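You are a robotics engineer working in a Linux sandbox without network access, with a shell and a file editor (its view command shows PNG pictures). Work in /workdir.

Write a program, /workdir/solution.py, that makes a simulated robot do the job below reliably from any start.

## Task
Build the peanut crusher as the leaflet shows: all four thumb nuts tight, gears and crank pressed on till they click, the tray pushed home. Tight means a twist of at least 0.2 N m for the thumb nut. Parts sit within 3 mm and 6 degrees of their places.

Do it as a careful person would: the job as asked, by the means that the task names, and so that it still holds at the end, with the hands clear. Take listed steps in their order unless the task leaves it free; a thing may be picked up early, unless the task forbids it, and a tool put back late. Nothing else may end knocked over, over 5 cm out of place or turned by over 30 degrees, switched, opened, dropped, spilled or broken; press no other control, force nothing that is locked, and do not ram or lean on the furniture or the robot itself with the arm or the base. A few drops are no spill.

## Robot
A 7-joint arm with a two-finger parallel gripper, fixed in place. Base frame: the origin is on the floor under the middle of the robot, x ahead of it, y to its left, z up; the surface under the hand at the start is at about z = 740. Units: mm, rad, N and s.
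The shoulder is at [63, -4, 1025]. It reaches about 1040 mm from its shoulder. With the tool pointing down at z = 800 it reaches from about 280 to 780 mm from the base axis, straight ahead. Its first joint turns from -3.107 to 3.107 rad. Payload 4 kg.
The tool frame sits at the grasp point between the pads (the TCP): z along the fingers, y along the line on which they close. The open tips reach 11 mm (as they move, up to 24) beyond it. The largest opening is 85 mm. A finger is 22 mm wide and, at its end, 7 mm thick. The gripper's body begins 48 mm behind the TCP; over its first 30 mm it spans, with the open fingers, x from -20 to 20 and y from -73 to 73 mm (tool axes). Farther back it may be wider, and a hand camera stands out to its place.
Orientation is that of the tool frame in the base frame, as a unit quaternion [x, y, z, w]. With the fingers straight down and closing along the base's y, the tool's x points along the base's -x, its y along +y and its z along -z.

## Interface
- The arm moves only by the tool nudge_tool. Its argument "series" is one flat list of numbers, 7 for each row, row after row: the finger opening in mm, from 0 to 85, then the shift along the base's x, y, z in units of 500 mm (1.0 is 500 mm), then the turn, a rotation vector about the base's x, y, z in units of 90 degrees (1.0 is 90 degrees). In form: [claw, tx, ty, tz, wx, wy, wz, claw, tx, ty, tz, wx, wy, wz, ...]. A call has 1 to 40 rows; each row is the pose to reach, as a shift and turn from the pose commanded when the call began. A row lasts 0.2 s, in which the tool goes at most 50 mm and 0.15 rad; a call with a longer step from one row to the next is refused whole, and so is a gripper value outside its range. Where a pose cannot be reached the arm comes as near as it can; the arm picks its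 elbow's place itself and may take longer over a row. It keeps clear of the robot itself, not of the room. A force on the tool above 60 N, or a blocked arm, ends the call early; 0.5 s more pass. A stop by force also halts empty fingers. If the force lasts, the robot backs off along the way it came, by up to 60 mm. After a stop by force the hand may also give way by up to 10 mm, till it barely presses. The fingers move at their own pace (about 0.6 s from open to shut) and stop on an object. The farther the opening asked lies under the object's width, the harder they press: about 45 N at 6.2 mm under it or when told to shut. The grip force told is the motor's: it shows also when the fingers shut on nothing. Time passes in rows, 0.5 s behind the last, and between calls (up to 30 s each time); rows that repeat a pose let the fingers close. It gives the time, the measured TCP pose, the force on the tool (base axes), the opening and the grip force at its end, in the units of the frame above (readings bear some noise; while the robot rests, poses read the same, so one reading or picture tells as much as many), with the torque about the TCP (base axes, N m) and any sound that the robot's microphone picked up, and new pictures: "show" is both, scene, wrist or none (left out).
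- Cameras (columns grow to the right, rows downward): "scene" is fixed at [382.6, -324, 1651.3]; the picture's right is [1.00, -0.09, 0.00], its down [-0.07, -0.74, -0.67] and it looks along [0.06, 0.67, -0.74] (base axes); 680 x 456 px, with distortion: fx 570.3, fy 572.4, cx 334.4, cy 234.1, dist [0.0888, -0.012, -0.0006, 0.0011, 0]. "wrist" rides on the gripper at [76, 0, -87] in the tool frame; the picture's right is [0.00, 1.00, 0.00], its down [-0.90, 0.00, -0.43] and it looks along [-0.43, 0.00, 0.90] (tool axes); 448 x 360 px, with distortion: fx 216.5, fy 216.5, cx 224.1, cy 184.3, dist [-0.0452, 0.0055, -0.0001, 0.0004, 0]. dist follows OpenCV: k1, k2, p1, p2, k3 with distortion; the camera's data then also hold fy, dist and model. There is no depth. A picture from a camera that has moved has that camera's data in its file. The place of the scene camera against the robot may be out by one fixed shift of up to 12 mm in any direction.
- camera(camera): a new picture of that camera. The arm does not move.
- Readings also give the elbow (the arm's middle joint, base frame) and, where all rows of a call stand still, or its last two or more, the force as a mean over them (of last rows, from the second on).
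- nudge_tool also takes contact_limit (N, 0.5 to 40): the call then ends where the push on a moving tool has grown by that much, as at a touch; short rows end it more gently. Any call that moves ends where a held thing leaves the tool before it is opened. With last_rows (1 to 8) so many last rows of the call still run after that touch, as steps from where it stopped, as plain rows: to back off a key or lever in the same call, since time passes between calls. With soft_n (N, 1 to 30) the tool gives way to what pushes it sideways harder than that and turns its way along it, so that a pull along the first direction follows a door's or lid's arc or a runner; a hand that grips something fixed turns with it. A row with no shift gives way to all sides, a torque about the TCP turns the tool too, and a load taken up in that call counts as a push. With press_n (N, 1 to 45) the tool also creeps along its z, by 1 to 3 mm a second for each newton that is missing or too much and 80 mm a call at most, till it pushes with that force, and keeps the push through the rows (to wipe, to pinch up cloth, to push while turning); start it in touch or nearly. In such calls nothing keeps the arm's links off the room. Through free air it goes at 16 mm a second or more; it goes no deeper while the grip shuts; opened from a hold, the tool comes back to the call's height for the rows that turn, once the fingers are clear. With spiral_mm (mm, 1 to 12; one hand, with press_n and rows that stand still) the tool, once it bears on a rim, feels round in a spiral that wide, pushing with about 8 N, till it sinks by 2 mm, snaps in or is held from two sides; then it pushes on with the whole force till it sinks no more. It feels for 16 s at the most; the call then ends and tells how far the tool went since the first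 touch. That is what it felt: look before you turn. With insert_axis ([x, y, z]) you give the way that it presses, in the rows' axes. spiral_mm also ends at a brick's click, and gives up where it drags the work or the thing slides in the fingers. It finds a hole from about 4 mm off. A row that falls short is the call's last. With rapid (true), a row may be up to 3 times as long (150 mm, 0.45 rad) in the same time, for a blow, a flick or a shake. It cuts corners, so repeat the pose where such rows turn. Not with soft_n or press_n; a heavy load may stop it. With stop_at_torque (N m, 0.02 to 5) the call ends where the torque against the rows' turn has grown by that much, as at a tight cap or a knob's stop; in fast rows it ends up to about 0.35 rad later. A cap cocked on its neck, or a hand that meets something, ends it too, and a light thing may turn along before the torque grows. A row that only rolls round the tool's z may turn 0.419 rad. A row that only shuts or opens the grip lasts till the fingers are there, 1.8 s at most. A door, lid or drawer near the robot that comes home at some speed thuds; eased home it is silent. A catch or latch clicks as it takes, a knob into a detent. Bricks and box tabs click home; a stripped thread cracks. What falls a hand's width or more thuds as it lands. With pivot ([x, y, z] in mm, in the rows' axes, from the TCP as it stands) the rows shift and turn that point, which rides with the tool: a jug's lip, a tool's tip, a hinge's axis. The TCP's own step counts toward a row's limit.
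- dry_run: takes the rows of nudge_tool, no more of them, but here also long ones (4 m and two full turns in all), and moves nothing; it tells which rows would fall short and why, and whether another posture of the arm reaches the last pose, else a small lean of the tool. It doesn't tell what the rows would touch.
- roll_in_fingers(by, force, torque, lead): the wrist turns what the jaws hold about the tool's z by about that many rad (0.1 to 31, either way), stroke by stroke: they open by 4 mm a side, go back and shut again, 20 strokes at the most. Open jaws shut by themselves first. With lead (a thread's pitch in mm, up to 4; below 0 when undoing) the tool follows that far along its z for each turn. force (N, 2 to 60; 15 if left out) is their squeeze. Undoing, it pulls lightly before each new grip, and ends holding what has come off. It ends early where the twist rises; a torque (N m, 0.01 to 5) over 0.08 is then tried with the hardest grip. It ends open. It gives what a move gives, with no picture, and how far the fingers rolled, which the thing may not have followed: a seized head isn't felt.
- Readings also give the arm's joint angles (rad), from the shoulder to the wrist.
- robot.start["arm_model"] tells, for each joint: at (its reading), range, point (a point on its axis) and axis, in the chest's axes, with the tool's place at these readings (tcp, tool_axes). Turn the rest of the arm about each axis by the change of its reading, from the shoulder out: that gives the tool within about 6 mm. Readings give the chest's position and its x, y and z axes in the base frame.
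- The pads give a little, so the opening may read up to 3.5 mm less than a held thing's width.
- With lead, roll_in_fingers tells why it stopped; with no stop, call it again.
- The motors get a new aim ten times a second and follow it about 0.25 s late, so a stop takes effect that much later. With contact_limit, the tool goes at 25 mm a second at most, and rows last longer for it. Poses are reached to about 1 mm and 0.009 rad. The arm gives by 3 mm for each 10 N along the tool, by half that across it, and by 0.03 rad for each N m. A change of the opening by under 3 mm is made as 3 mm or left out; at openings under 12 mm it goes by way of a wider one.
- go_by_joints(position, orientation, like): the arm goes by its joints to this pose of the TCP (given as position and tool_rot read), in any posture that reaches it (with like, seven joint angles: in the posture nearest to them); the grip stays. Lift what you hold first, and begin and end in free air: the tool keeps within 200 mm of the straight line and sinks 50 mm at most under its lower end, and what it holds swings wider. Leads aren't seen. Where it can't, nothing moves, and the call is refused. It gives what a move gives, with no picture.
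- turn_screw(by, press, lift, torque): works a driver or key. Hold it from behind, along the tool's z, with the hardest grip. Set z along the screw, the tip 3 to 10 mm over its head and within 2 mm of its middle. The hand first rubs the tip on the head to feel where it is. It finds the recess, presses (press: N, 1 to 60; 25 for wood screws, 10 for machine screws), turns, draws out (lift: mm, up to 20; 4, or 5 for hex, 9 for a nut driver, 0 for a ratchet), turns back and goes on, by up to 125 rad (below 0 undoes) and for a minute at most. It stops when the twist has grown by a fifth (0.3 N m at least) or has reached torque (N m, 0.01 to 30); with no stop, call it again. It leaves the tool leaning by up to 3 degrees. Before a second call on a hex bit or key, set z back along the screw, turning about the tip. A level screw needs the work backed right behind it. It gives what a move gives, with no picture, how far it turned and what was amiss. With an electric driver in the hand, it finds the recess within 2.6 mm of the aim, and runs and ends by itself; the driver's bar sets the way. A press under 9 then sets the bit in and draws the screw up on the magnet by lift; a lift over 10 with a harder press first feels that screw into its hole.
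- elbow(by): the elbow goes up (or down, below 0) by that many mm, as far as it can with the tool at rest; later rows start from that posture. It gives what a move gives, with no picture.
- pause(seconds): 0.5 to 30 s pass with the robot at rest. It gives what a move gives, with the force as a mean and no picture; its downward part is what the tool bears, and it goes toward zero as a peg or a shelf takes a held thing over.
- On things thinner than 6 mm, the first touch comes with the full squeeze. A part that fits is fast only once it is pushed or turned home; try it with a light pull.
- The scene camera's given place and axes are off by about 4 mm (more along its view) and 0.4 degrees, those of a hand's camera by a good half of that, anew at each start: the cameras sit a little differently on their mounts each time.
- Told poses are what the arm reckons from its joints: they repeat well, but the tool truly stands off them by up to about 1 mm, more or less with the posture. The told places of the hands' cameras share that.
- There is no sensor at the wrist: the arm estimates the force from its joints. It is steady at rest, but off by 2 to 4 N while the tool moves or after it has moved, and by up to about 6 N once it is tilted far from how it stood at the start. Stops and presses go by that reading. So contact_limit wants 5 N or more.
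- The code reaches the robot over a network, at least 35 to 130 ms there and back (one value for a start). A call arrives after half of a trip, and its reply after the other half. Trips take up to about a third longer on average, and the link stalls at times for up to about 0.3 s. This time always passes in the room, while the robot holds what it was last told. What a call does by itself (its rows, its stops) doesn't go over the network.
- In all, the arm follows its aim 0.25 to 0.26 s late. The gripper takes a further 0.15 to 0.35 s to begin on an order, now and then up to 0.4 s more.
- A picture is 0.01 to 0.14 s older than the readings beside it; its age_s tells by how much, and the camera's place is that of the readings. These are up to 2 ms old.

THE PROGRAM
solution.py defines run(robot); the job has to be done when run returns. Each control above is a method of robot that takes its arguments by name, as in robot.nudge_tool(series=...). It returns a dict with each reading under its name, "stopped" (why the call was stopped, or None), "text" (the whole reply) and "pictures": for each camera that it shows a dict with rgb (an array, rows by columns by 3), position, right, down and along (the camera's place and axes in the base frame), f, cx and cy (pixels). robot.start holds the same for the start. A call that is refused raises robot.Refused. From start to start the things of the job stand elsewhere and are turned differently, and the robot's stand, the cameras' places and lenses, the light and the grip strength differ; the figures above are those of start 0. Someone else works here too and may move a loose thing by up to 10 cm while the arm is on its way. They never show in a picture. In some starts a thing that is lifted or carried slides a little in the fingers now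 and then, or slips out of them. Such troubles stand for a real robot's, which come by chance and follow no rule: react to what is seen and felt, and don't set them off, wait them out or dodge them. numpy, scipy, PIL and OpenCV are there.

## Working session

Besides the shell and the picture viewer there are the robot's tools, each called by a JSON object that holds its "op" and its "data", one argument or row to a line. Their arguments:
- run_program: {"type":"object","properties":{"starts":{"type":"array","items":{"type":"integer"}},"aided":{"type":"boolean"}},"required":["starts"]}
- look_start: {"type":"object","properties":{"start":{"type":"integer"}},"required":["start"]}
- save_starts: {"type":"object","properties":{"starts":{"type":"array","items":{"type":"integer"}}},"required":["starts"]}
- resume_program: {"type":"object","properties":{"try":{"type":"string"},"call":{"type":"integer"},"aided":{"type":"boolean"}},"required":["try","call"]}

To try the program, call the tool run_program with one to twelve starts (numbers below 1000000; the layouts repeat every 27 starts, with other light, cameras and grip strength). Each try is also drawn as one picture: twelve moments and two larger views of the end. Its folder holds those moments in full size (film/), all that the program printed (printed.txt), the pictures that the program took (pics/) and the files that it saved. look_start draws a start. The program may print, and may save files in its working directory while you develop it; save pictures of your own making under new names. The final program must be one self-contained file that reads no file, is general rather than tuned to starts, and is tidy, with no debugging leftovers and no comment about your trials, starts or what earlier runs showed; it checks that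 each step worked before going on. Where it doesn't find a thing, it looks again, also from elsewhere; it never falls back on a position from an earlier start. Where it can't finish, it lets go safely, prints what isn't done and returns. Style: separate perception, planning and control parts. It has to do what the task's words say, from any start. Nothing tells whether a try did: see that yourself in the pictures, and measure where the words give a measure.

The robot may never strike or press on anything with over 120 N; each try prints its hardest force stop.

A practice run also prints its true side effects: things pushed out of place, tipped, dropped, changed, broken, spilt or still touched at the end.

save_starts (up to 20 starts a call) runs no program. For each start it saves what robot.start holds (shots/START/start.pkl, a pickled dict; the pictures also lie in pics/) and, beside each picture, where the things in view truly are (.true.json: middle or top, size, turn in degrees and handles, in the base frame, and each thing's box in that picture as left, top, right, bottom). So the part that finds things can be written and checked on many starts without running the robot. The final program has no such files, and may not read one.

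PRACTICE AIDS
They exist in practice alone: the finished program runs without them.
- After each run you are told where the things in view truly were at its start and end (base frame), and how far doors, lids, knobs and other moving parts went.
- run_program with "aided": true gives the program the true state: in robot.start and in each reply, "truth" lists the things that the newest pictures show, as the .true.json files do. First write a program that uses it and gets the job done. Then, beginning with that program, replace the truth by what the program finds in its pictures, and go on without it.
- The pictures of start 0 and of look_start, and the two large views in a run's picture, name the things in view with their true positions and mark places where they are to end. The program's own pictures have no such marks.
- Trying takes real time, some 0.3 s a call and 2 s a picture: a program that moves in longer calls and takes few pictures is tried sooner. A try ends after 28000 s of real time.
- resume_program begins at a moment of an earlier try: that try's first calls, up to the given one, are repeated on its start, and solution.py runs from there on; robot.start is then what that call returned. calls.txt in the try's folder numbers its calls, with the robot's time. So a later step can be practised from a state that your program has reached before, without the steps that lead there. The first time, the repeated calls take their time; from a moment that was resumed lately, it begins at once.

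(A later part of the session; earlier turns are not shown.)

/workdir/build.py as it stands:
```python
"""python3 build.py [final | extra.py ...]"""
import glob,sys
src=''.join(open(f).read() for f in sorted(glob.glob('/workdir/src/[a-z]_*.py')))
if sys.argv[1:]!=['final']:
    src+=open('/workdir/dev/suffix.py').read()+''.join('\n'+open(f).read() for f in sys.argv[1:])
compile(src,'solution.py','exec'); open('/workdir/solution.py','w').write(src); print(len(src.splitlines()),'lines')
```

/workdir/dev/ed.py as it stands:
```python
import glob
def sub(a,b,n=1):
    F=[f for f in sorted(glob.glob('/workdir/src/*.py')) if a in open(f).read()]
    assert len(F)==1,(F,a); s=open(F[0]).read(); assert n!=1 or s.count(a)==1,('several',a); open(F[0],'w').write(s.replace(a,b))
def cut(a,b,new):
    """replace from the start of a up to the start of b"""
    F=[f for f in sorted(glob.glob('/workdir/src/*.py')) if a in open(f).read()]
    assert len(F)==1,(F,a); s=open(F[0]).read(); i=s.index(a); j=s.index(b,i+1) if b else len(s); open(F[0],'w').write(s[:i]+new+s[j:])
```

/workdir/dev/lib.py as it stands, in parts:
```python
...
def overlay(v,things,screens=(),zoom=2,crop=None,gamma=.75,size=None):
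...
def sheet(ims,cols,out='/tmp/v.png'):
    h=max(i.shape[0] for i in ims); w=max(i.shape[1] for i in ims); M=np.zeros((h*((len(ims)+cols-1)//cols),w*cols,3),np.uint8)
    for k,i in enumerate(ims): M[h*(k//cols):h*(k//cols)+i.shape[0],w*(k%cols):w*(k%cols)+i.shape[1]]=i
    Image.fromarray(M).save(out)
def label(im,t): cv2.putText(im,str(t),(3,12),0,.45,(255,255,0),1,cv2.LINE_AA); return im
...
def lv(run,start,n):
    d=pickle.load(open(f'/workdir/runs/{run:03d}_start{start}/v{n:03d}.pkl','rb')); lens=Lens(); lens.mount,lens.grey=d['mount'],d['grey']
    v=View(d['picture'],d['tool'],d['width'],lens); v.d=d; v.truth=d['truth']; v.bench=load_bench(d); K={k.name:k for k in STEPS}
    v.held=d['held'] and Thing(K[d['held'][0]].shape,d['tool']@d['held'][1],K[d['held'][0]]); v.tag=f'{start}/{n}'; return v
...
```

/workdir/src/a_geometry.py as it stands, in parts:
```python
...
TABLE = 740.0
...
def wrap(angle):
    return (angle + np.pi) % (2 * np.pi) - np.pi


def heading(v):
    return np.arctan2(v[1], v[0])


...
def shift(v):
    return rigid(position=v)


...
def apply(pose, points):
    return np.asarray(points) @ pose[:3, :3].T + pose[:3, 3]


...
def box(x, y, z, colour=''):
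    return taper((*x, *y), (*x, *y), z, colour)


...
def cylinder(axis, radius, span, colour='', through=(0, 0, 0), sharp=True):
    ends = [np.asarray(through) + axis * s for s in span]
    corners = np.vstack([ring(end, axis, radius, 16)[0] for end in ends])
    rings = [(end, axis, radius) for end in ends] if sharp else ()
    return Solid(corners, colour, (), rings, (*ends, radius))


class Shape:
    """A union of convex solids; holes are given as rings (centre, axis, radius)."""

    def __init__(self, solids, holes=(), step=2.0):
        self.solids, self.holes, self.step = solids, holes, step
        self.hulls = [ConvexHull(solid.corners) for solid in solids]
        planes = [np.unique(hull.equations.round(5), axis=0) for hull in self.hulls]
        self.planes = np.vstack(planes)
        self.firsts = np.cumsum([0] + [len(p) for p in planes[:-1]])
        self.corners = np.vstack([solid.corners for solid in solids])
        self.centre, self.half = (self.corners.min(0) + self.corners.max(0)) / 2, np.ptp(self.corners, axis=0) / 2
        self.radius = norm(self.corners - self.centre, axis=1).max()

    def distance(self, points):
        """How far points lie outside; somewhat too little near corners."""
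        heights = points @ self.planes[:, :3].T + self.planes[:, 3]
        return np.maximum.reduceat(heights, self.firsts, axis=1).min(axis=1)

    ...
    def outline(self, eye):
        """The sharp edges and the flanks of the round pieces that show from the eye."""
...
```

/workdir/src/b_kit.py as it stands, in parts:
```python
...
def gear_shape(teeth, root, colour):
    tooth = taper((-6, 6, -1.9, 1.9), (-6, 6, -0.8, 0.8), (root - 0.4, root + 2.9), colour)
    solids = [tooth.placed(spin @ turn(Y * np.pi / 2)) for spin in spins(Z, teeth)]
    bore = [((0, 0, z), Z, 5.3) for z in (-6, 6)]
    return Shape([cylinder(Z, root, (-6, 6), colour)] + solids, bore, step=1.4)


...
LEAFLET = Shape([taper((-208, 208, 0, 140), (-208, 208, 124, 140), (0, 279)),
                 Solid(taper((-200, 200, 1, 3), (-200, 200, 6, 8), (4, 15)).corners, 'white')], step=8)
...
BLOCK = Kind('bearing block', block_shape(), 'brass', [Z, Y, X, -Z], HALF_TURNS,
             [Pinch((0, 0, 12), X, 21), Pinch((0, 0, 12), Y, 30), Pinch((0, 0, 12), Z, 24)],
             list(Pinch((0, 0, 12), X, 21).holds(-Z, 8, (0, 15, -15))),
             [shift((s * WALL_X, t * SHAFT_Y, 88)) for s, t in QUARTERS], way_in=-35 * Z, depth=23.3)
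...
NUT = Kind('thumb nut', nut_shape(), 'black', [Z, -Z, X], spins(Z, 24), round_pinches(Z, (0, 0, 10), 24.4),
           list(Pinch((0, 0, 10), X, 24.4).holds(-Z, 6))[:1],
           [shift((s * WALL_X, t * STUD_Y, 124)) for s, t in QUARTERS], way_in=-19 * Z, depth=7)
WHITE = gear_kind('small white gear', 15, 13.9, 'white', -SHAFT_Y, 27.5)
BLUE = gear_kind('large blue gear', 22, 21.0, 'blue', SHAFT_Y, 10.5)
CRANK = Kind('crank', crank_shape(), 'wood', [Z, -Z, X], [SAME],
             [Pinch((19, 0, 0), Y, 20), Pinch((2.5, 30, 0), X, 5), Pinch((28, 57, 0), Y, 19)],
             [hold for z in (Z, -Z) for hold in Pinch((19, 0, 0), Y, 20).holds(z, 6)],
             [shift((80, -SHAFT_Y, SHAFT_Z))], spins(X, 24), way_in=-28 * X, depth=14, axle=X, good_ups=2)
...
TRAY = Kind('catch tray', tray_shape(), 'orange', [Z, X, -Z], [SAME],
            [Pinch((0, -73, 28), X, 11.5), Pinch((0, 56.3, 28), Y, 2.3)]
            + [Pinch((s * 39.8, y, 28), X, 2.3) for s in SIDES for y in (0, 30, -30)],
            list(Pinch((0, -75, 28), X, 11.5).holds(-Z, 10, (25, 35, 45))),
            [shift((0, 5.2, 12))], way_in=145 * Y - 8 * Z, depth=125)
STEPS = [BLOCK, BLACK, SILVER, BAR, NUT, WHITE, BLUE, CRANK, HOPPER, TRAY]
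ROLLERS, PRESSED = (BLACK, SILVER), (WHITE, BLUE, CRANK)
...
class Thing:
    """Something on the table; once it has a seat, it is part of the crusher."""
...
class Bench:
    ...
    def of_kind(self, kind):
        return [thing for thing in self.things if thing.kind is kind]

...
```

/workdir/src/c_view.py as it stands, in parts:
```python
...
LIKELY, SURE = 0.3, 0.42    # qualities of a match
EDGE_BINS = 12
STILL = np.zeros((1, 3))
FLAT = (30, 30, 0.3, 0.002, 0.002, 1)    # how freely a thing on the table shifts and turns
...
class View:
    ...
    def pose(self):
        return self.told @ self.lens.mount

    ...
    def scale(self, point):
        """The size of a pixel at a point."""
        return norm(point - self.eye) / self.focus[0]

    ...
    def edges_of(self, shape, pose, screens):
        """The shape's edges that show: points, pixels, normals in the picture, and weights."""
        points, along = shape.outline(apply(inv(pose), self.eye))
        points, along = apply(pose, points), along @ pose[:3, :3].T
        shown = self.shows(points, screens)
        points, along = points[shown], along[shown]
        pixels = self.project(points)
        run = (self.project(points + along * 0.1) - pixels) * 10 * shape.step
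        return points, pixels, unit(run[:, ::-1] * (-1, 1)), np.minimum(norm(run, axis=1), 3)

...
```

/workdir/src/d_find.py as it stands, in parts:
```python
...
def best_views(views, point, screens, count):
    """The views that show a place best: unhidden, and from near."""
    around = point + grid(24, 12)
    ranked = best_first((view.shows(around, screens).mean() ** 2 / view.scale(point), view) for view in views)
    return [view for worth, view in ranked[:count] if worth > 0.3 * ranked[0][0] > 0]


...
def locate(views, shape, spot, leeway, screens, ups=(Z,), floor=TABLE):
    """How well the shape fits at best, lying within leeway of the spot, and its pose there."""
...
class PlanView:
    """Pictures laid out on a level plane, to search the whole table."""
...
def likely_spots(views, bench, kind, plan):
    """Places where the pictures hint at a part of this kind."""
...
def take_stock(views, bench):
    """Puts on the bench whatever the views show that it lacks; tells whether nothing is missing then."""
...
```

{"op": "run_program", "data": {
  "starts": [118,120,124,125,126,127],
  "aided": true
}}

```text
start 118: the program ran to its end; ended at 133 s after 58 calls; force stops 0; side effects: none; picture: runs/026_start118/film.png
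truly, at the start (base frame, mm): crusher frame middle [573.0, 197.0, 805.0], turned -34.0 degrees; bearing block middle [503.0, 450.0, 752.0], turned 152.0 degrees; bearing block middle [462.0, 119.0, 752.0], turned -49.0 degrees; bearing block middle [447.0, 485.0, 752.0], turned 117.0 degrees; bearing block middle [430.0, 239.0, 752.0], turned 68.0 degrees; long silver roller middle [321.0, 267.0, 765.0], turned -134.0 degrees; short black roller middle [365.0, 324.0, 765.0], turned -134.0 degrees; clamp bar middle [620.0, 357.0, 751.0], turned -111.0 degrees; clamp bar middle [544.0, 547.0, 751.0], turned -36.0 degrees; hopper middle [852.0, 5.0, 780.0], turned -152.0 degrees; catch tray middle [768.0, 135.0, 760.0], turned 144.0 degrees; thumb nut middle [265.0, 444.0, 747.0], turned -92.0 degrees; thumb nut middle [248.0, 512.0, 747.0], turned 135.0 degrees; thumb nut middle [359.0, 557.0, 747.0], turned -121.0 degrees; thumb nut middle [491.0, 310.0, 747.0], turned -54.0 degrees; small white gear middle [673.0, 53.0, 746.0], turned 177.0 degrees
truly, at the end (base frame, mm): crusher frame middle [573.0, 197.0, 805.0], turned -34.0 degrees; bearing block middle [503.0, 450.0, 752.0], turned 152.0 degrees; bearing block middle [462.0, 119.0, 752.0], turned -49.0 degrees; bearing block middle [447.0, 485.0, 752.0], turned 117.0 degrees; bearing block middle [430.0, 239.0, 752.0], turned 68.0 degrees; long silver roller middle [321.0, 267.0, 765.0], turned -134.0 degrees; short black roller middle [365.0, 324.0, 765.0], turned -134.0 degrees; clamp bar middle [620.0, 357.0, 751.0], turned -111.0 degrees; clamp bar middle [544.0, 547.0, 751.0], turned -36.0 degrees; hopper middle [852.0, 5.0, 780.0], turned -152.0 degrees; catch tray middle [768.0, 135.0, 760.0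], turned 144.0 degrees; thumb nut middle [265.0, 444.0, 747.0], turned -92.0 degrees; thumb nut middle [248.0, 512.0, 747.0], turned 135.0 degrees; thumb nut middle [359.0, 557.0, 747.0], turned -121.0 degrees; thumb nut middle [491.0, 310.0, 747.0], turned -54.0 degrees; small white gear middle [673.0, 53.0, 746.0], turned 177.0 degrees
Stopped: can't find all parts.
Not done: bearing block, short black roller, long silver roller, clamp bar, thumb nut, small white gear, large blue gear, crank, hopper, catch tray.

start 120: the program ran to its end; ended at 149 s after 57 calls; force stops 0; side effects: none; picture: runs/026_start120/film.png
truly, at the start (base frame, mm): crusher frame middle [618.0, 143.0, 805.0], turned -42.0 degrees; bearing block middle [252.0, 229.0, 752.0], turned 139.0 degrees; bearing block middle [235.0, 322.0, 752.0], turned -48.0 degrees; bearing block middle [344.0, 162.0, 752.0], turned -29.0 degrees; long silver roller middle [415.0, 199.0, 765.0], turned -130.0 degrees; short black roller middle [454.0, 260.0, 765.0], turned -130.0 degrees; clamp bar middle [517.0, 309.0, 751.0], turned -155.0 degrees; clamp bar middle [655.0, 302.0, 751.0], turned 21.0 degrees; hopper middle [783.0, -191.0, 780.0], turned 77.0 degrees; catch tray middle [783.0, 51.0, 760.0], turned 123.0 degrees; thumb nut middle [439.0, 377.0, 747.0], turned 23.0 degrees; thumb nut middle [297.0, 498.0, 747.0], turned -110.0 degrees; thumb nut middle [505.0, 425.0, 747.0], turned -76.0 degrees; small white gear middle [652.0, -36.0, 746.0], turned -137.0 degrees; large blue gear middle [549.0, 9.0, 746.0], turned 74.0 degrees; crank middle [992.0, -3.0, 750.0], turned 154.0 degrees
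truly, at the end (base frame, mm): crusher frame middle [618.0, 143.0, 805.0], turned -42.0 degrees; bearing block middle [252.0, 229.0, 752.0], turned 139.0 degrees; bearing block middle [438.0, 493.0, 752.0], turned 65.0 degrees; bearing block middle [235.0, 322.0, 752.0], turned -48.0 degrees; bearing block middle [344.0, 162.0, 752.0], turned -29.0 degrees; long silver roller middle [415.0, 199.0, 765.0], turned -130.0 degrees; short black roller middle [454.0, 260.0, 765.0], turned -130.0 degrees; clamp bar middle [517.0, 309.0, 751.0], turned -155.0 degrees; clamp bar middle [655.0, 302.0, 751.0], turned 21.0 degrees; hopper middle [783.0, -191.0, 780.0], turned 77.0 degrees; catch tray middle [783.0, 51.0, 760.0], turned 123.0 degrees; thumb nut middle [439.0, 377.0, 747.0], turned 23.0 degrees; thumb nut middle [297.0, 498.0, 747.0], turned -110.0 degrees; thumb nut middle [351.0, 467.0, 747.0], turned 15.0 degrees; thumb nut middle [505.0, 425.0, 747.0], turned -76.0 degrees; small white gear middle [652.0, -36.0, 746.0], turned -137.0 degrees
Stopped: can't find all parts.
Not done: bearing block, short black roller, long silver roller, clamp bar, thumb nut, small white gear, large blue gear, crank, hopper, catch tray.

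start 124: the program ran to its end; ended at 145 s after 58 calls; force stops 0; side effects: none; picture: runs/026_start124/film.png
truly, at the start (base frame, mm): crusher frame middle [402.0, 301.0, 805.0], turned -54.0 degrees; bearing block middle [109.0, 500.0, 752.0], turned -149.0 degrees; bearing block middle [580.0, 254.0, 752.0], turned -130.0 degrees; bearing block middle [133.0, 417.0, 752.0], turned -149.0 degrees; bearing block middle [58.0, 564.0, 752.0], turned 58.0 degrees; long silver roller middle [223.0, 454.0, 765.0], turned -130.0 degrees; short black roller middle [262.0, 515.0, 765.0], turned -130.0 degrees; clamp bar middle [285.0, 723.0, 751.0], turned -111.0 degrees; clamp bar middle [395.0, 471.0, 751.0], turned 41.0 degrees; hopper middle [665.0, 40.0, 780.0], turned -146.0 degrees; catch tray middle [757.0, 166.0, 760.0], turned -144.0 degrees; thumb nut middle [130.0, 562.0, 747.0], turned -28.0 degrees; thumb nut middle [364.0, 628.0, 747.0], turned -29.0 degrees; thumb nut middle [156.0, 321.0, 747.0], turned 79.0 degrees; thumb nut middle [88.0, 386.0, 747.0], turned -94.0 degrees; small white gear middle [372.0, 104.0, 746.0], turned -69.0 degrees
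truly, at the end (base frame, mm): crusher frame middle [402.0, 301.0, 805.0], turned -54.0 degrees; bearing block middle [109.0, 500.0, 752.0], turned -149.0 degrees; bearing block middle [580.0, 254.0, 752.0], turned -130.0 degrees; bearing block middle [133.0, 417.0, 752.0], turned -149.0 degrees; bearing block middle [58.0, 564.0, 752.0], turned 58.0 degrees; long silver roller middle [223.0, 454.0, 765.0], turned -130.0 degrees; short black roller middle [262.0, 515.0, 765.0], turned -130.0 degrees; clamp bar middle [285.0, 723.0, 751.0], turned -111.0 degrees; clamp bar middle [395.0, 471.0, 751.0], turned 41.0 degrees; hopper middle [665.0, 40.0, 780.0], turned -146.0 degrees; catch tray middle [757.0, 166.0, 760.0], turned -144.0 degrees; thumb nut middle [130.0, 562.0, 747.0], turned -28.0 degrees; thumb nut middle [364.0, 628.0, 747.0], turned -29.0 degrees; thumb nut middle [156.0, 321.0, 747.0], turned 79.0 degrees; thumb nut middle [88.0, 386.0, 747.0], turned -94.0 degrees; small white gear middle [372.0, 104.0, 746.0], turned -69.0 degrees
Stopped: can't find all parts.
Not done: bearing block, short black roller, long silver roller, clamp bar, thumb nut, small white gear, large blue gear, crank, hopper, catch tray.

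start 125: the program ran to its end; ended at 156 s after 58 calls; force stops 0; side effects: none; picture: runs/026_start125/film.png
truly, at the start (base frame, mm): crusher frame middle [574.0, 175.0, 805.0], turned -50.0 degrees; bearing block middle [594.0, 325.0, 752.0], turned 151.0 degrees; bearing block middle [337.0, 536.0, 752.0], turned 7.0 degrees; bearing block middle [444.0, 29.0, 752.0], turned -36.0 degrees; bearing block middle [409.0, 498.0, 752.0], turned 88.0 degrees; long silver roller middle [348.0, 244.0, 765.0], turned -150.0 degrees; short black roller middle [407.0, 288.0, 765.0], turned -150.0 degrees; clamp bar middle [422.0, 688.0, 751.0], turned 121.0 degrees; clamp bar middle [483.0, 422.0, 751.0], turned -16.0 degrees; hopper middle [951.0, 70.0, 780.0], turned 122.0 degrees; catch tray middle [665.0, 23.0, 760.0], turned 154.0 degrees; thumb nut middle [229.0, 500.0, 747.0], turned -157.0 degrees; thumb nut middle [224.0, 288.0, 747.0], turned 163.0 degrees; thumb nut middle [364.0, 458.0, 747.0], turned 86.0 degrees; thumb nut middle [215.0, 356.0, 747.0], turned -159.0 degrees; small white gear middle [588.0, -80.0, 746.0], turned 82.0 degrees
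truly, at the end (base frame, mm): crusher frame middle [574.0, 175.0, 805.0], turned -50.0 degrees; bearing block middle [594.0, 325.0, 752.0], turned 151.0 degrees; bearing block middle [337.0, 536.0, 752.0], turned 7.0 degrees; bearing block middle [444.0, 29.0, 752.0], turned -36.0 degrees; bearing block middle [409.0, 498.0, 752.0], turned 88.0 degrees; long silver roller middle [348.0, 244.0, 765.0], turned -150.0 degrees; short black roller middle [407.0, 288.0, 765.0], turned -150.0 degrees; clamp bar middle [422.0, 688.0, 751.0], turned 121.0 degrees; clamp bar middle [483.0, 422.0, 751.0], turned -16.0 degrees; hopper middle [951.0, 70.0, 780.0], turned 122.0 degrees; catch tray middle [665.0, 23.0, 760.0], turned 154.0 degrees; thumb nut middle [229.0, 500.0, 747.0], turned -157.0 degrees; thumb nut middle [224.0, 288.0, 747.0], turned 163.0 degrees; thumb nut middle [364.0, 458.0, 747.0], turned 86.0 degrees; thumb nut middle [215.0, 356.0, 747.0], turned -159.0 degrees; small white gear middle [588.0, -80.0, 746.0], turned 82.0 degrees
Stopped: can't find all parts.
Not done: bearing block, short black roller, long silver roller, clamp bar, thumb nut, small white gear, large blue gear, crank, hopper, catch tray.

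start 126: the program ran to its end; ended at 148 s after 60 calls; force stops 0; side effects: none; picture: runs/026_start126/film.png
truly, at the start (base frame, mm): crusher frame middle [483.0, -330.0, 805.0], turned -90.0 degrees; bearing block middle [500.0, 19.0, 752.0], turned 114.0 degrees; bearing block middle [358.0, -85.0, 752.0], turned 118.0 degrees; bearing block middle [652.0, 66.0, 752.0], turned -104.0 degrees; bearing block middle [341.0, -369.0, 752.0], turned -159.0 degrees; long silver roller middle [440.0, -122.0, 765.0], turned 178.0 degrees; short black roller middle [512.0, -116.0, 765.0], turned 178.0 degrees; clamp bar middle [589.0, -205.0, 751.0], turned 1.0 degrees; clamp bar middle [636.0, -260.0, 751.0], turned 178.0 degrees; hopper middle [567.0, -658.0, 780.0], turned -13.0 degrees; catch tray middle [597.0, -509.0, 760.0], turned -106.0 degrees; thumb nut middle [350.0, 42.0, 747.0], turned -15.0 degrees; thumb nut middle [604.0, -98.0, 747.0], turned -56.0 degrees; thumb nut middle [415.0, -7.0, 747.0], turned -64.0 degrees; thumb nut middle [560.0, 122.0, 747.0], turned 96.0 degrees; small white gear middle [358.0, -447.0, 746.0], turned 120.0 degrees
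truly, at the end (base frame, mm): crusher frame middle [483.0, -330.0, 805.0], turned -90.0 degrees; bearing block middle [500.0, 19.0, 752.0], turned 114.0 degrees; bearing block middle [358.0, -85.0, 752.0], turned 118.0 degrees; bearing block middle [652.0, 66.0, 752.0], turned -104.0 degrees; bearing block middle [341.0, -369.0, 752.0], turned -159.0 degrees; long silver roller middle [440.0, -122.0, 765.0], turned 178.0 degrees; short black roller middle [512.0, -116.0, 765.0], turned 178.0 degrees; clamp bar middle [589.0, -205.0, 751.0], turned 1.0 degrees; clamp bar middle [636.0, -260.0, 751.0], turned 178.0 degrees; hopper middle [567.0, -658.0, 780.0], turned -13.0 degrees; catch tray middle [597.0, -509.0, 760.0], turned -106.0 degrees; thumb nut middle [350.0, 42.0, 747.0], turned -15.0 degrees; thumb nut middle [604.0, -98.0, 747.0], turned -56.0 degrees; thumb nut middle [415.0, -7.0, 747.0], turned -64.0 degrees; thumb nut middle [560.0, 122.0, 747.0], turned 96.0 degrees; small white gear middle [358.0, -447.0, 746.0], turned 120.0 degrees
Stopped: can't find all parts.
Not done: bearing block, short black roller, long silver roller, clamp bar, thumb nut, small white gear, large blue gear, crank, hopper, catch tray.

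start 127: the program ran to its end; ended at 147 s after 58 calls; force stops 0; side effects: none; picture: runs/026_start127/film.png
truly, at the start (base frame, mm): crusher frame middle [614.0, 228.0, 805.0], turned -138.0 degrees; bearing block middle [420.0, 486.0, 752.0], turned 56.0 degrees; bearing block middle [663.0, 97.0, 752.0], turned -163.0 degrees; bearing block middle [550.0, 6.0, 752.0], turned 130.0 degrees; bearing block middle [151.0, 367.0, 752.0], turned -139.0 degrees; long silver roller middle [329.0, 168.0, 765.0], turned -135.0 degrees; short black roller middle [374.0, 225.0, 765.0], turned -135.0 degrees; clamp bar middle [471.0, 406.0, 751.0], turned -5.0 degrees; clamp bar middle [631.0, 380.0, 751.0], turned -140.0 degrees; hopper middle [803.0, -113.0, 780.0], turned 140.0 degrees; catch tray middle [743.0, 38.0, 760.0], turned -48.0 degrees; thumb nut middle [297.0, 479.0, 747.0], turned -143.0 degrees; thumb nut middle [507.0, 497.0, 747.0], turned 99.0 degrees; thumb nut middle [315.0, 321.0, 747.0], turned 12.0 degrees; thumb nut middle [300.0, 375.0, 747.0], turned -114.0 degrees; small white gear middle [492.0, 296.0, 746.0], turned -41.0 degrees
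truly, at the end (base frame, mm): crusher frame middle [614.0, 228.0, 805.0], turned -138.0 degrees; bearing block middle [420.0, 486.0, 752.0], turned 56.0 degrees; bearing block middle [663.0, 97.0, 752.0], turned -163.0 degrees; bearing block middle [550.0, 6.0, 752.0], turned 130.0 degrees; bearing block middle [151.0, 367.0, 752.0], turned -139.0 degrees; long silver roller middle [329.0, 168.0, 765.0], turned -135.0 degrees; short black roller middle [374.0, 225.0, 765.0], turned -135.0 degrees; clamp bar middle [471.0, 406.0, 751.0], turned -5.0 degrees; clamp bar middle [631.0, 380.0, 751.0], turned -140.0 degrees; hopper middle [803.0, -113.0, 780.0], turned 140.0 degrees; catch tray middle [743.0, 38.0, 760.0], turned -48.0 degrees; thumb nut middle [297.0, 479.0, 747.0], turned -143.0 degrees; thumb nut middle [507.0, 497.0, 747.0], turned 99.0 degrees; thumb nut middle [315.0, 321.0, 747.0], turned 12.0 degrees; thumb nut middle [300.0, 375.0, 747.0], turned -114.0 degrees; small white gear middle [492.0, 296.0, 746.0], turned -41.0 degrees
Stopped: can't find all parts.
Not done: bearing block, short black roller, long silver roller, clamp bar, thumb nut, small white gear, large blue gear, crank, hopper, catch tray.
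```

```bash
cd /workdir; for s in 118 120 124 125 126 127; do grep -E "find_parts|take_stock" runs/026_start$s/log.txt | sed -E 's/@\[[^]]*\]//g' | cut -c1-90 | head -16 | tr '\n' ';' | sed -E 's/ +/ /g; s/< find_parts//g'; echo; echo; done
```

```text
  [frame] (3.5s) ;  [catch tray] (1.3s) ;  [short black roller] (6.5s) ;  [long silver roller] (2.2s) ;  [hopper] (5.4s) ;  [clamp bar, clamp bar] (2.8s) ;  [] (1.6s) ;  [crank] (3.7s) ;  [] (4.4s) ;  [bearing block, bearing block, bearing block, bearing block] (2.3s) ;  [thumb nut, thumb nut, thumb nut, thumb nut] (1.3s) ; < take_stock False (33.3s) ;  [] (2.6s) ;  [small white gear] (7.4s) ; < take_stock False (10.0s) ;  [] (3.2s) ;

  [frame] (4.0s) ;  [catch tray] (1.1s) ;  [short black roller] (6.4s) ;  [long silver roller] (2.3s) ;  [hopper] (5.0s) ;  [clamp bar, clamp bar] (2.7s) ;  [] (1.6s) ;  [crank] (3.9s) ;  [] (5.1s) ;  [bearing block, bearing block, bearing block, bearing block] (2.3s) ;  [thumb nut, thumb nut, thumb nut, thumb nut] (1.4s) ; < take_stock False (33.7s) ;  [] (2.4s) ;  [] (7.6s) ; < take_stock False (10.0s) ;  [] (3.2s) ;

  [frame] (3.7s) ;  [catch tray] (1.1s) ;  [short black roller] (5.2s) ;  [long silver roller] (2.2s) ;  [hopper] (5.5s) ;  [clamp bar, clamp bar] (2.4s) ;  [] (1.5s) ;  [crank] (2.1s) ;  [] (4.7s) ;  [bearing block, bearing block, bearing block, bearing block] (2.4s) ;  [thumb nut, thumb nut, thumb nut, thumb nut] (1.5s) ; < take_stock False (30.2s) ;  [] (2.2s) ;  [] (6.7s) ; < take_stock False (8.9s) ;  [] (3.2s) ;

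  [frame] (2.9s) ;  [catch tray] (1.4s) ;  [short black roller] (5.9s) ;  [long silver roller] (2.3s) ;  [hopper] (4.9s) ;  [clamp bar, clamp bar] (3.1s) ;  [] (1.3s) ;  [crank] (3.4s) ;  [] (4.7s) ;  [bearing block, bearing block, bearing block, bearing block] (2.1s) ;  [thumb nut, thumb nut, thumb nut, thumb nut] (1.6s) ; < take_stock False (32.5s) ;  [] (2.3s) ;  [] (7.9s) ; < take_stock False (10.2s) ;  [] (2.9s) ;

  [frame] (3.9s) ;  [catch tray] (1.1s) ;  [short black roller] (5.8s) ;  [long silver roller] (2.3s) ;  [hopper] (5.6s) ;  [clamp bar, clamp bar] (3.1s) ;  [] (1.5s) ;  [crank] (2.0s) ;  [] (4.4s) ;  [bearing block, bearing block, bearing block, bearing block] (2.4s) ;  [thumb nut, thumb nut, thumb nut, thumb nut] (1.4s) ; < take_stock False (31.3s) ;  [] (2.6s) ;  [] (6.8s) ; < take_stock False (9.4s) ;  [] (3.3s) ;

  [frame] (3.4s) ;  [catch tray] (1.3s) ;  [short black roller] (5.8s) ;  [long silver roller] (2.2s) ;  [hopper] (4.9s) ;  [clamp bar, clamp bar] (2.7s) ;  [] (1.5s) ;  [crank] (3.2s) ;  [] (4.7s) ;  [bearing block, bearing block, bearing block, bearing block] (2.5s) ;  [thumb nut, thumb nut, thumb nut, thumb nut] (1.5s) ; < take_stock False (32.0s) ;  [] (2.3s) ;  [] (7.8s) ; < take_stock False (10.1s) ;  [] (3.1s) ;
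```

```bash
cd /workdir/dev; python3 - <<'EOF'
from ed import *
sub('''    """A union of convex solids; holes are given as rings (centre, axis, radius)."""

    def __init__(self, solids, holes=(), step=2.0):
        self.solids, self.holes, self.step = solids, holes, step
''','''    """A union of convex solids; holes are rings (centre, axis, radius), afar is its look from a distance."""

    def __init__(self, solids, holes=(), step=2.0, afar=None):
        self.solids, self.holes, self.step, self.afar = solids, holes, step, afar or self
''')
sub('''    return Shape([cylinder(Z, root, (-6, 6), colour)] + solids, bore, step=1.4)
''','''    blurred = Shape([cylinder(Z, root + 1, (-6, 6), colour)], bore)
    return Shape([cylinder(Z, root, (-6, 6), colour)] + solids, bore, step=1.4, afar=blurred)
''')
sub('''        points, along = shape.outline(apply(inv(pose), self.eye))
''','''        shape = shape.afar if self.scale(pose[:3, 3]) > BLUR else shape
        points, along = shape.outline(apply(inv(pose), self.eye))
''')
sub("EDGE_BINS = 12\n","BLUR = 1.0                  # the size of a pixel from which a gear's teeth blur\nEDGE_BINS = 12\n")
EOF
cat > /tmp/t.py <<'EOF'
exec(open('/workdir/dev/lib.py').read())
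import re
for s in map(int,sys.argv[1:]):
    V=[lv(26,s,n) for n in range(6)]; last=lv(26,s,11)
    for v in V: v.lens=last.lens
    T={t['name']:t for v in V for t in v.truth}
    for kind,root in ((WHITE,13.9),(BLUE,21.0)):
        out=[]
        if kind.name not in T: continue
        for dr in (0,0.6,1.2,2.0):
            kind.shape.afar=Shape([cylinder(Z, root+dr, (-6, 6), kind.colour)], kind.shape.holes)
            c=np.array(T[kind.name]['centre']); q,p=locate(V,kind.shape,c,12,[]); out.append(f'{q:.2f}/{norm((p[:3,3]-c)[:2]):.1f}')
        print(s,kind.name,out,round(min(v.scale(c) for v in V),2))
EOF
(python3 /tmp/t.py 118 120 124 & python3 /tmp/t.py 125 126 127; wait)
```

```text
125 small white gear ['0.62/0.1', '0.63/0.3', '0.63/0.4', '0.59/1.2'] 1.95
126 small white gear ['0.53/1.0', '0.54/1.1', '0.53/0.9', '0.51/0.5'] 1.92
127 small white gear ['0.60/0.5', '0.62/0.7', '0.61/0.8', '0.58/0.8'] 1.93
118 small white gear ['0.54/0.9', '0.56/0.7', '0.54/0.8', '0.49/1.8'] 2.03
120 small white gear ['0.58/0.4', '0.57/0.8', '0.58/1.0', '0.57/0.5'] 2.01
120 large blue gear ['0.84/1.0', '0.83/0.9', '0.79/0.7', '0.71/0.8'] 1.92
124 small white gear ['0.64/3.3', '0.65/2.8', '0.66/2.6', '0.62/2.9'] 1.95
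124 large blue gear ['0.86/2.3', '0.86/2.4', '0.81/2.8', '0.73/3.5'] 1.89
```

```bash
cd /workdir/dev; python3 - <<'EOF'
from ed import *
sub("root + 1, (-6, 6)","root + 0.7, (-6, 6)")
EOF
cat > ts.py <<'EOF'
"""ts.py RUN START... : take_stock offline on the first six views"""
exec(open('/workdir/dev/lib.py').read())
run=int(sys.argv[1])
for s in map(int,sys.argv[2:]):
    V=[lv(run,s,n) for n in range(6)]; last=lv(run,s,10)
    for v in V: v.lens=last.lens
    b=last.bench; b.things=[b.frame]; ok=take_stock(V,b)
    T=[t for v in V for t in v.truth]; bad=[]
    for t in b.things:
        if t.kind in STEPS:
            C=[x for x in T if x['name']==t.kind.name]
            if not C: continue
            x=min(C,key=lambda x:norm(t.centre-x['centre'])); e=norm((t.centre-x['centre'])[:2])
            dy=abs(np.degrees(wrap(heading(t.pose[:,0])-np.radians(x.get('yaw',0)))))
            if e>(12 if t.kind in (TRAY,CRANK) else 5) or (t.kind in ROLLERS and dy>10): bad.append((t.kind.name,round(e),round(dy)))
    print(s,ok,len(b.things),bad,[k.name for k in STEPS if len(b.of_kind(k))<len(k.seats)])
EOF
(python3 ts.py 26 118 120 124 & python3 ts.py 26 125 126 127; wait); cd ..; python3 build.py
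```

```text
118 True 20 [('short black roller', 1, 91), ('long silver roller', 1, 91)] []
120 True 20 [('short black roller', 1, 91), ('long silver roller', 4, 88), ('small white gear', 401, 92)] []
124 True 20 [('short black roller', 1, 90), ('long silver roller', 1, 93)] []
125 True 20 [('short black roller', 1, 89), ('long silver roller', 0, 90)] []
126 True 20 [('short black roller', 2, 90), ('long silver roller', 2, 92)] []
127 True 20 [('short black roller', 2, 90), ('long silver roller', 3, 91)] []
2070 lines
```

```bash
cd /workdir/dev; sed -i "s/dy=abs(np.degrees(wrap(heading(t.pose\[:,0\])-np.radians(x.get('yaw',0)))))/dy=abs(np.degrees(wrap(heading(t.pose[:,0])-np.radians(x.get('yaw',0)+90))))/" ts.py; cat > /tmp/t.py <<'EOF'
exec(open('/workdir/dev/lib.py').read())
s=120
V=[lv(26,s,n) for n in range(6)]; last=lv(26,s,11)
for v in V: v.lens=last.lens
b=last.bench; print([t.kind and t.kind.name for t in b.things])
b.things=[t for t in b.things if t.kind not in (BLOCK,NUT,WHITE)]
ims=[]
for spot in likely_spots(V,b,WHITE,PlanView(V,b.centre,650,TABLE+12,b.things)):
    q,p=locate(V,WHITE.shape,spot,8+.5*WHITE.shape.radius,b.things); print(spot,q)
    v=best_views(V,spot,[],1)[0]; ims.append(label(overlay(v,[Thing(WHITE.shape,p)],size=200),f'{q:.2f}'))
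    ims.append(overlay(v,[Thing(Shape([box((-60,60),(-60,60),(0,1))],step=30),shift(spot))],size=200))
sheet(ims,6)
EOF
python3 /tmp/t.py
```

```text
['frame', None, 'catch tray', 'short black roller', 'long silver roller', None, 'hopper', 'clamp bar', 'clamp bar', 'crank', 'bearing block', 'bearing block', 'bearing block', 'bearing block', 'thumb nut', 'thumb nut', 'thumb nut', 'thumb nut']
[ 935.21 -393.98  752.  ] 0.37782356099111475
[651.21 -33.98 752.  ] 0.57064042692908
[ 987.21 -321.98  752.  ] 0.3025472590444201
[1115.21 -201.98  752.  ] 0.30003615203285244
[1131.21 -341.98  752.  ] 0.31535140006348555
[ 875.21 -357.98  752.  ] 0.5790533865078612
[ 363.21 -185.98  752.  ] 0.09597582005739563
```

View /tmp/v.png

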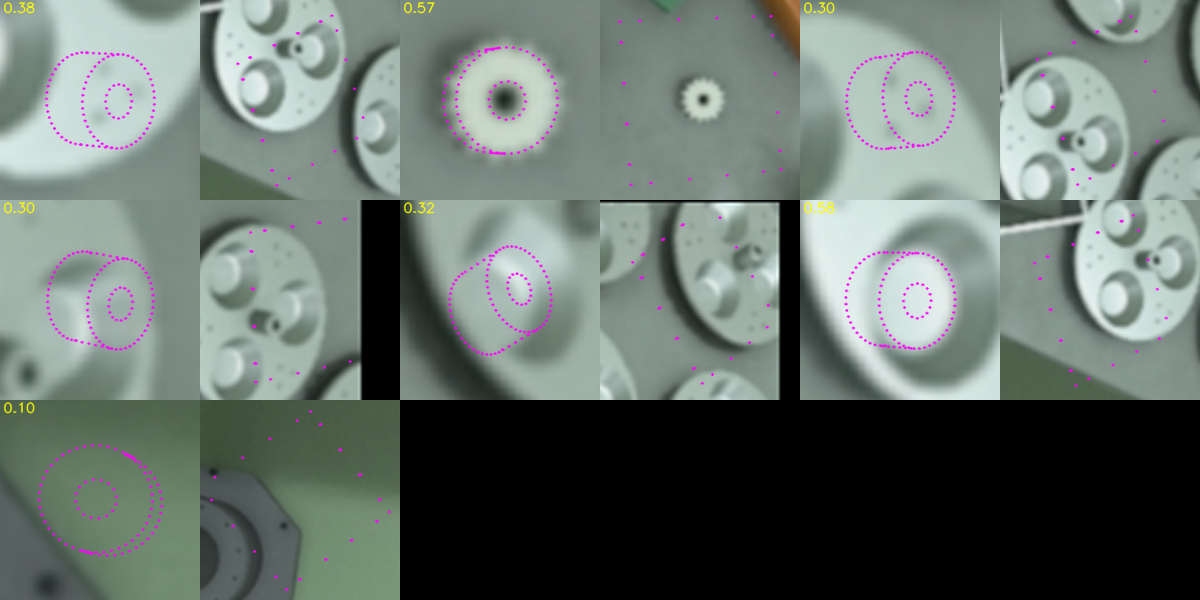

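```bash
cd /workdir/dev; ls ../runs | tr '\n' ' '; cat > cands.py <<'EOF'
"""cands.py RUN:START ... : pickles all survey candidates"""
exec(open('/workdir/dev/lib.py').read())
os.makedirs('/workdir/cands',exist_ok=True)
_loc=locate
for a in sys.argv[1:]:
    run,s=map(int,a.split(':'))
    try: V=[lv(run,s,n) for n in range(6)]; last=lv(run,s,10)
    except FileNotFoundError: continue
    for v in V: v.lens=last.lens
    b=last.bench; b.things=[b.frame]; C=[]
    def locate(views,shape,*r):
        q,p=_loc(views,shape,*r); C.append((next(k.name for k in STEPS if k.shape is shape),q,p,len(b.things))); return q,p
    take_stock(V,b)
    pickle.dump((C,[(t.kind.name if t.kind else 'leaflet' if t.shape is LEAFLET else 'rest',t.pose,None) for t in b.things]),open(f'/workdir/cands/{run}_{s}.pkl','wb'))
EOF
L=$(ls ../runs | grep -E "^02[3-6]_" | sed -E 's/0([0-9]+)_start/\1:/'); echo $L | tr ' ' '\n' | (nohup xargs -P2 -n4 python3 cands.py > /tmp/cands.log 2>&1 &)
```

```text
003_start4 004_start0 005_start0 006_start0 007_start0 008_start109 008_start110 008_start111 008_start112 008_start113 008_start114 009_start114 010_start114 011_start114 012_start114 013_start114 014_start114 015_start114 016_start114 017_start114 018_start114 019_start114 020_start114 021_start114 022_start114 023_start115 023_start116 023_start117 024_start113 024_start114 024_start115 024_start116 024_start117 025_start118 025_start119 025_start120 025_start121 025_start122 025_start123 026_start118 026_start120 026_start124 026_start125 026_start126 026_start127 
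```

{"op": "run_program", "data": {
  "starts": [118,124,125,126,127],
  "aided": true
}}

```text
start 118: the program ran to its end; ended at 130 s after 58 calls; force stops 0; side effects: none; picture: runs/027_start118/film.png
truly, at the start (base frame, mm): crusher frame middle [573.0, 197.0, 805.0], turned -34.0 degrees; bearing block middle [503.0, 450.0, 752.0], turned 152.0 degrees; bearing block middle [462.0, 119.0, 752.0], turned -49.0 degrees; bearing block middle [447.0, 485.0, 752.0], turned 117.0 degrees; bearing block middle [430.0, 239.0, 752.0], turned 68.0 degrees; long silver roller middle [321.0, 267.0, 765.0], turned -134.0 degrees; short black roller middle [365.0, 324.0, 765.0], turned -134.0 degrees; clamp bar middle [620.0, 357.0, 751.0], turned -111.0 degrees; clamp bar middle [544.0, 547.0, 751.0], turned -36.0 degrees; hopper middle [852.0, 5.0, 780.0], turned -152.0 degrees; catch tray middle [768.0, 135.0, 760.0], turned 144.0 degrees; thumb nut middle [265.0, 444.0, 747.0], turned -92.0 degrees; thumb nut middle [248.0, 512.0, 747.0], turned 135.0 degrees; thumb nut middle [359.0, 557.0, 747.0], turned -121.0 degrees; thumb nut middle [491.0, 310.0, 747.0], turned -54.0 degrees; small white gear middle [673.0, 53.0, 746.0], turned 177.0 degrees
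truly, at the end (base frame, mm): crusher frame middle [573.0, 197.0, 805.0], turned -34.0 degrees; bearing block middle [503.0, 450.0, 752.0], turned 152.0 degrees; bearing block middle [462.0, 119.0, 752.0], turned -49.0 degrees; bearing block middle [447.0, 485.0, 752.0], turned 117.0 degrees; bearing block middle [430.0, 239.0, 752.0], turned 68.0 degrees; long silver roller middle [321.0, 267.0, 765.0], turned -134.0 degrees; short black roller middle [365.0, 324.0, 765.0], turned -134.0 degrees; clamp bar middle [620.0, 357.0, 751.0], turned -111.0 degrees; clamp bar middle [544.0, 547.0, 751.0], turned -36.0 degrees; hopper middle [852.0, 5.0, 780.0], turned -152.0 degrees; catch tray middle [768.0, 135.0, 760.0], turned 144.0 degrees; thumb nut middle [265.0, 444.0, 747.0], turned -92.0 degrees; thumb nut middle [248.0, 512.0, 747.0], turned 135.0 degrees; thumb nut middle [359.0, 557.0, 747.0], turned -121.0 degrees; thumb nut middle [491.0, 310.0, 747.0], turned -54.0 degrees; small white gear middle [673.0, 53.0, 746.0], turned 177.0 degrees
Stopped: can't find all parts.
Not done: bearing block, short black roller, long silver roller, clamp bar, thumb nut, small white gear, large blue gear, crank, hopper, catch tray.

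start 124: the program ran to its end; ended at 1701 s after 463 calls; force stops 0; side effects: none; picture: runs/027_start124/film.png
truly, at the start (base frame, mm): crusher frame middle [402.0, 301.0, 805.0], turned -54.0 degrees; bearing block middle [109.0, 500.0, 752.0], turned -149.0 degrees; bearing block middle [580.0, 254.0, 752.0], turned -130.0 degrees; bearing block middle [133.0, 417.0, 752.0], turned -149.0 degrees; bearing block middle [58.0, 564.0, 752.0], turned 58.0 degrees; long silver roller middle [223.0, 454.0, 765.0], turned -130.0 degrees; short black roller middle [262.0, 515.0, 765.0], turned -130.0 degrees; clamp bar middle [285.0, 723.0, 751.0], turned -111.0 degrees; clamp bar middle [395.0, 471.0, 751.0], turned 41.0 degrees; hopper middle [665.0, 40.0, 780.0], turned -146.0 degrees; catch tray middle [757.0, 166.0, 760.0], turned -144.0 degrees; thumb nut middle [130.0, 562.0, 747.0], turned -28.0 degrees; thumb nut middle [364.0, 628.0, 747.0], turned -29.0 degrees; thumb nut middle [156.0, 321.0, 747.0], turned 79.0 degrees; thumb nut middle [88.0, 386.0, 747.0], turned -94.0 degrees; small white gear middle [372.0, 104.0, 746.0], turned -69.0 degrees
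truly, at the end (base frame, mm): crusher frame middle [395.0, 296.0, 805.0], turned -97.0 degrees; bearing block middle [370.0, 248.0, 840.0], turned 83.0 degrees; long silver roller middle [375.0, 283.0, 841.0], turned 173.0 degrees; short black roller middle [413.0, 287.0, 841.0], turned 173.0 degrees; clamp bar middle [402.0, 346.0, 863.0], turned -97.0 degrees; clamp bar middle [389.0, 246.0, 863.0], turned 83.0 degrees; hopper middle [396.0, 296.0, 901.0], turned -98.0 degrees; catch tray middle [744.0, 186.0, 760.0], turned -144.0 degrees; thumb nut middle [436.0, 240.0, 871.0], turned -87.0 degrees; thumb nut middle [449.0, 339.0, 871.0], turned -69.0 degrees; thumb nut middle [341.0, 252.0, 871.0], turned -145.0 degrees; small white gear middle [368.0, 229.0, 841.0], turned -7.0 degrees; large blue gear middle [405.0, 224.0, 841.0], turned 173.0 degrees; crank middle [363.0, 194.0, 813.0], turned 172.0 degrees; leaflet middle [672.0, 509.0, 873.0], turned -42.0 degrees; steamer plate middle [879.0, -33.0, 754.0], turned 30.0 degrees
Trying again: the frame is not where it was.
Trying again: the arm did not get through.
Trying again: the frame is not where it was.
Trying again: the arm did not get through.
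Trying again: the frame is not where it was.
Trying again: the frame is not where it was.
Stopped: a step failed again and again.
Not done: catch tray.

start 125: the program ran to its end; ended at 1840 s after 521 calls; force stops 0; side effects: none; picture: runs/027_start125/film.png
truly, at the start (base frame, mm): crusher frame middle [574.0, 175.0, 805.0], turned -50.0 degrees; bearing block middle [594.0, 325.0, 752.0], turned 151.0 degrees; bearing block middle [337.0, 536.0, 752.0], turned 7.0 degrees; bearing block middle [444.0, 29.0, 752.0], turned -36.0 degrees; bearing block middle [409.0, 498.0, 752.0], turned 88.0 degrees; long silver roller middle [348.0, 244.0, 765.0], turned -150.0 degrees; short black roller middle [407.0, 288.0, 765.0], turned -150.0 degrees; clamp bar middle [422.0, 688.0, 751.0], turned 121.0 degrees; clamp bar middle [483.0, 422.0, 751.0], turned -16.0 degrees; hopper middle [951.0, 70.0, 780.0], turned 122.0 degrees; catch tray middle [665.0, 23.0, 760.0], turned 154.0 degrees; thumb nut middle [229.0, 500.0, 747.0], turned -157.0 degrees; thumb nut middle [224.0, 288.0, 747.0], turned 163.0 degrees; thumb nut middle [364.0, 458.0, 747.0], turned 86.0 degrees; thumb nut middle [215.0, 356.0, 747.0], turned -159.0 degrees; small white gear middle [588.0, -80.0, 746.0], turned 82.0 degrees
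truly, at the end (base frame, mm): crusher frame middle [618.0, 197.0, 805.0], turned -91.0 degrees; long silver roller middle [600.0, 182.0, 841.0], turned 179.0 degrees; short black roller middle [637.0, 190.0, 841.0], turned 179.0 degrees; clamp bar middle [620.0, 247.0, 863.0], turned 89.0 degrees; clamp bar middle [617.0, 146.0, 863.0], turned -91.0 degrees; hopper middle [610.0, 196.0, 903.0], turned 88.0 degrees; catch tray middle [498.0, 410.0, 760.0], turned -116.0 degrees; thumb nut middle [570.0, 147.0, 871.0], turned 128.0 degrees; thumb nut middle [666.0, 146.0, 871.0], turned 26.0 degrees; thumb nut middle [667.0, 246.0, 871.0], turned 139.0 degrees; small white gear middle [599.0, 127.0, 841.0], turned 179.0 degrees; large blue gear middle [636.0, 127.0, 841.0], turned -1.0 degrees; crank middle [598.0, 92.0, 813.0], turned 178.0 degrees; roller rest middle [372.0, 276.0, 746.0], turned -60.0 degrees; leaflet middle [772.0, 448.0, 873.0], turned -40.0 degrees
Trying again: the frame is not where it was.
Trying again: the frame is not where it was.
Stopped: can't find the frame.
Not done: catch tray.

start 126: the program ran to its end; ended at 1948 s after 572 calls; force stops 0; side effects: none; picture: runs/027_start126/film.png
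truly, at the start (base frame, mm): crusher frame middle [483.0, -330.0, 805.0], turned -90.0 degrees; bearing block middle [500.0, 19.0, 752.0], turned 114.0 degrees; bearing block middle [358.0, -85.0, 752.0], turned 118.0 degrees; bearing block middle [652.0, 66.0, 752.0], turned -104.0 degrees; bearing block middle [341.0, -369.0, 752.0], turned -159.0 degrees; long silver roller middle [440.0, -122.0, 765.0], turned 178.0 degrees; short black roller middle [512.0, -116.0, 765.0], turned 178.0 degrees; clamp bar middle [589.0, -205.0, 751.0], turned 1.0 degrees; clamp bar middle [636.0, -260.0, 751.0], turned 178.0 degrees; hopper middle [567.0, -658.0, 780.0], turned -13.0 degrees; catch tray middle [597.0, -509.0, 760.0], turned -106.0 degrees; thumb nut middle [350.0, 42.0, 747.0], turned -15.0 degrees; thumb nut middle [604.0, -98.0, 747.0], turned -56.0 degrees; thumb nut middle [415.0, -7.0, 747.0], turned -64.0 degrees; thumb nut middle [560.0, 122.0, 747.0], turned 96.0 degrees; small white gear middle [358.0, -447.0, 746.0], turned 120.0 degrees
truly, at the end (base frame, mm): crusher frame middle [521.0, -354.0, 805.0], turned -157.0 degrees; bearing block middle [560.0, -317.0, 840.0], turned 24.0 degrees; bearing block middle [467.0, -357.0, 840.0], turned -156.0 degrees; long silver roller middle [500.0, -343.0, 841.0], turned 114.0 degrees; short black roller middle [522.0, -374.0, 841.0], turned 113.0 degrees; clamp bar middle [567.0, -334.0, 863.0], turned 23.0 degrees; clamp bar middle [474.0, -374.0, 863.0], turned -156.0 degrees; hopper middle [520.0, -355.0, 901.0], turned 23.0 degrees; catch tray middle [611.0, 0.0, 760.0], turned -109.0 degrees; thumb nut middle [548.0, -290.0, 871.0], turned -76.0 degrees; thumb nut middle [494.0, -418.0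, 871.0], turned -112.0 degrees; thumb nut middle [586.0, -378.0, 871.0], turned -119.0 degrees; thumb nut middle [456.0, -330.0, 871.0], turned -18.0 degrees; small white gear middle [449.0, -365.0, 841.0], turned -66.0 degrees; large blue gear middle [465.0, -399.0, 841.0], turned 113.0 degrees; crank middle [417.0, -378.0, 813.0], turned 113.0 degrees
Trying again: a part slipped out of the fingers.
Trying again: a part slipped out of the fingers.
Trying again: the frame is not where it was.
Trying again: the frame is not where it was.
Trying again: the arm did not get through.
Trying again: the frame is not where it was.
Trying again: the arm did not get through.
Trying again: the frame is not where it was.
Stopped: a step failed again and again.
Not done: catch tray.

start 127: the program ran to its end; ended at 1863 s after 512 calls; force stops 0; side effects: none; picture: runs/027_start127/film.png
truly, at the start (base frame, mm): crusher frame middle [614.0, 228.0, 805.0], turned -138.0 degrees; bearing block middle [420.0, 486.0, 752.0], turned 56.0 degrees; bearing block middle [663.0, 97.0, 752.0], turned -163.0 degrees; bearing block middle [550.0, 6.0, 752.0], turned 130.0 degrees; bearing block middle [151.0, 367.0, 752.0], turned -139.0 degrees; long silver roller middle [329.0, 168.0, 765.0], turned -135.0 degrees; short black roller middle [374.0, 225.0, 765.0], turned -135.0 degrees; clamp bar middle [471.0, 406.0, 751.0], turned -5.0 degrees; clamp bar middle [631.0, 380.0, 751.0], turned -140.0 degrees; hopper middle [803.0, -113.0, 780.0], turned 140.0 degrees; catch tray middle [743.0, 38.0, 760.0], turned -48.0 degrees; thumb nut middle [297.0, 479.0, 747.0], turned -143.0 degrees; thumb nut middle [507.0, 497.0, 747.0], turned 99.0 degrees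; thumb nut middle [315.0, 321.0, 747.0], turned 12.0 degrees; thumb nut middle [300.0, 375.0, 747.0], turned -114.0 degrees; small white gear middle [492.0, 296.0, 746.0], turned -41.0 degrees
truly, at the end (base frame, mm): crusher frame middle [597.0, 229.0, 805.0], turned -127.0 degrees; bearing block middle [552.0, 200.0, 840.0], turned 53.0 degrees; long silver roller middle [573.0, 228.0, 841.0], turned 143.0 degrees; short black roller middle [608.0, 212.0, 841.0], turned 143.0 degrees; clamp bar middle [567.0, 189.0, 863.0], turned 53.0 degrees; clamp bar middle [628.0, 269.0, 863.0], turned -127.0 degrees; hopper middle [616.0, 216.0, 902.0], turned -127.0 degrees; catch tray middle [739.0, 32.0, 760.0], turned -47.0 degrees; thumb nut middle [528.0, 219.0, 871.0], turned 170.0 degrees; thumb nut middle [605.0, 160.0, 871.0], turned 39.0 degrees; small white gear middle [540.0, 185.0, 841.0], turned 143.0 degrees; large blue gear middle [569.0, 162.0, 841.0], turned 143.0 degrees; crank middle [518.0, 157.0, 813.0], turned 142.0 degrees; steamer plate middle [892.0, -303.0, 754.0], turned 5.0 degrees
Trying again: the frame is not where it was.
Trying again: the frame is not where it was.
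Trying again: the frame is not where it was.
Trying again: the frame is not where it was.
Stopped: can't find the frame.
Not done: catch tray.
```

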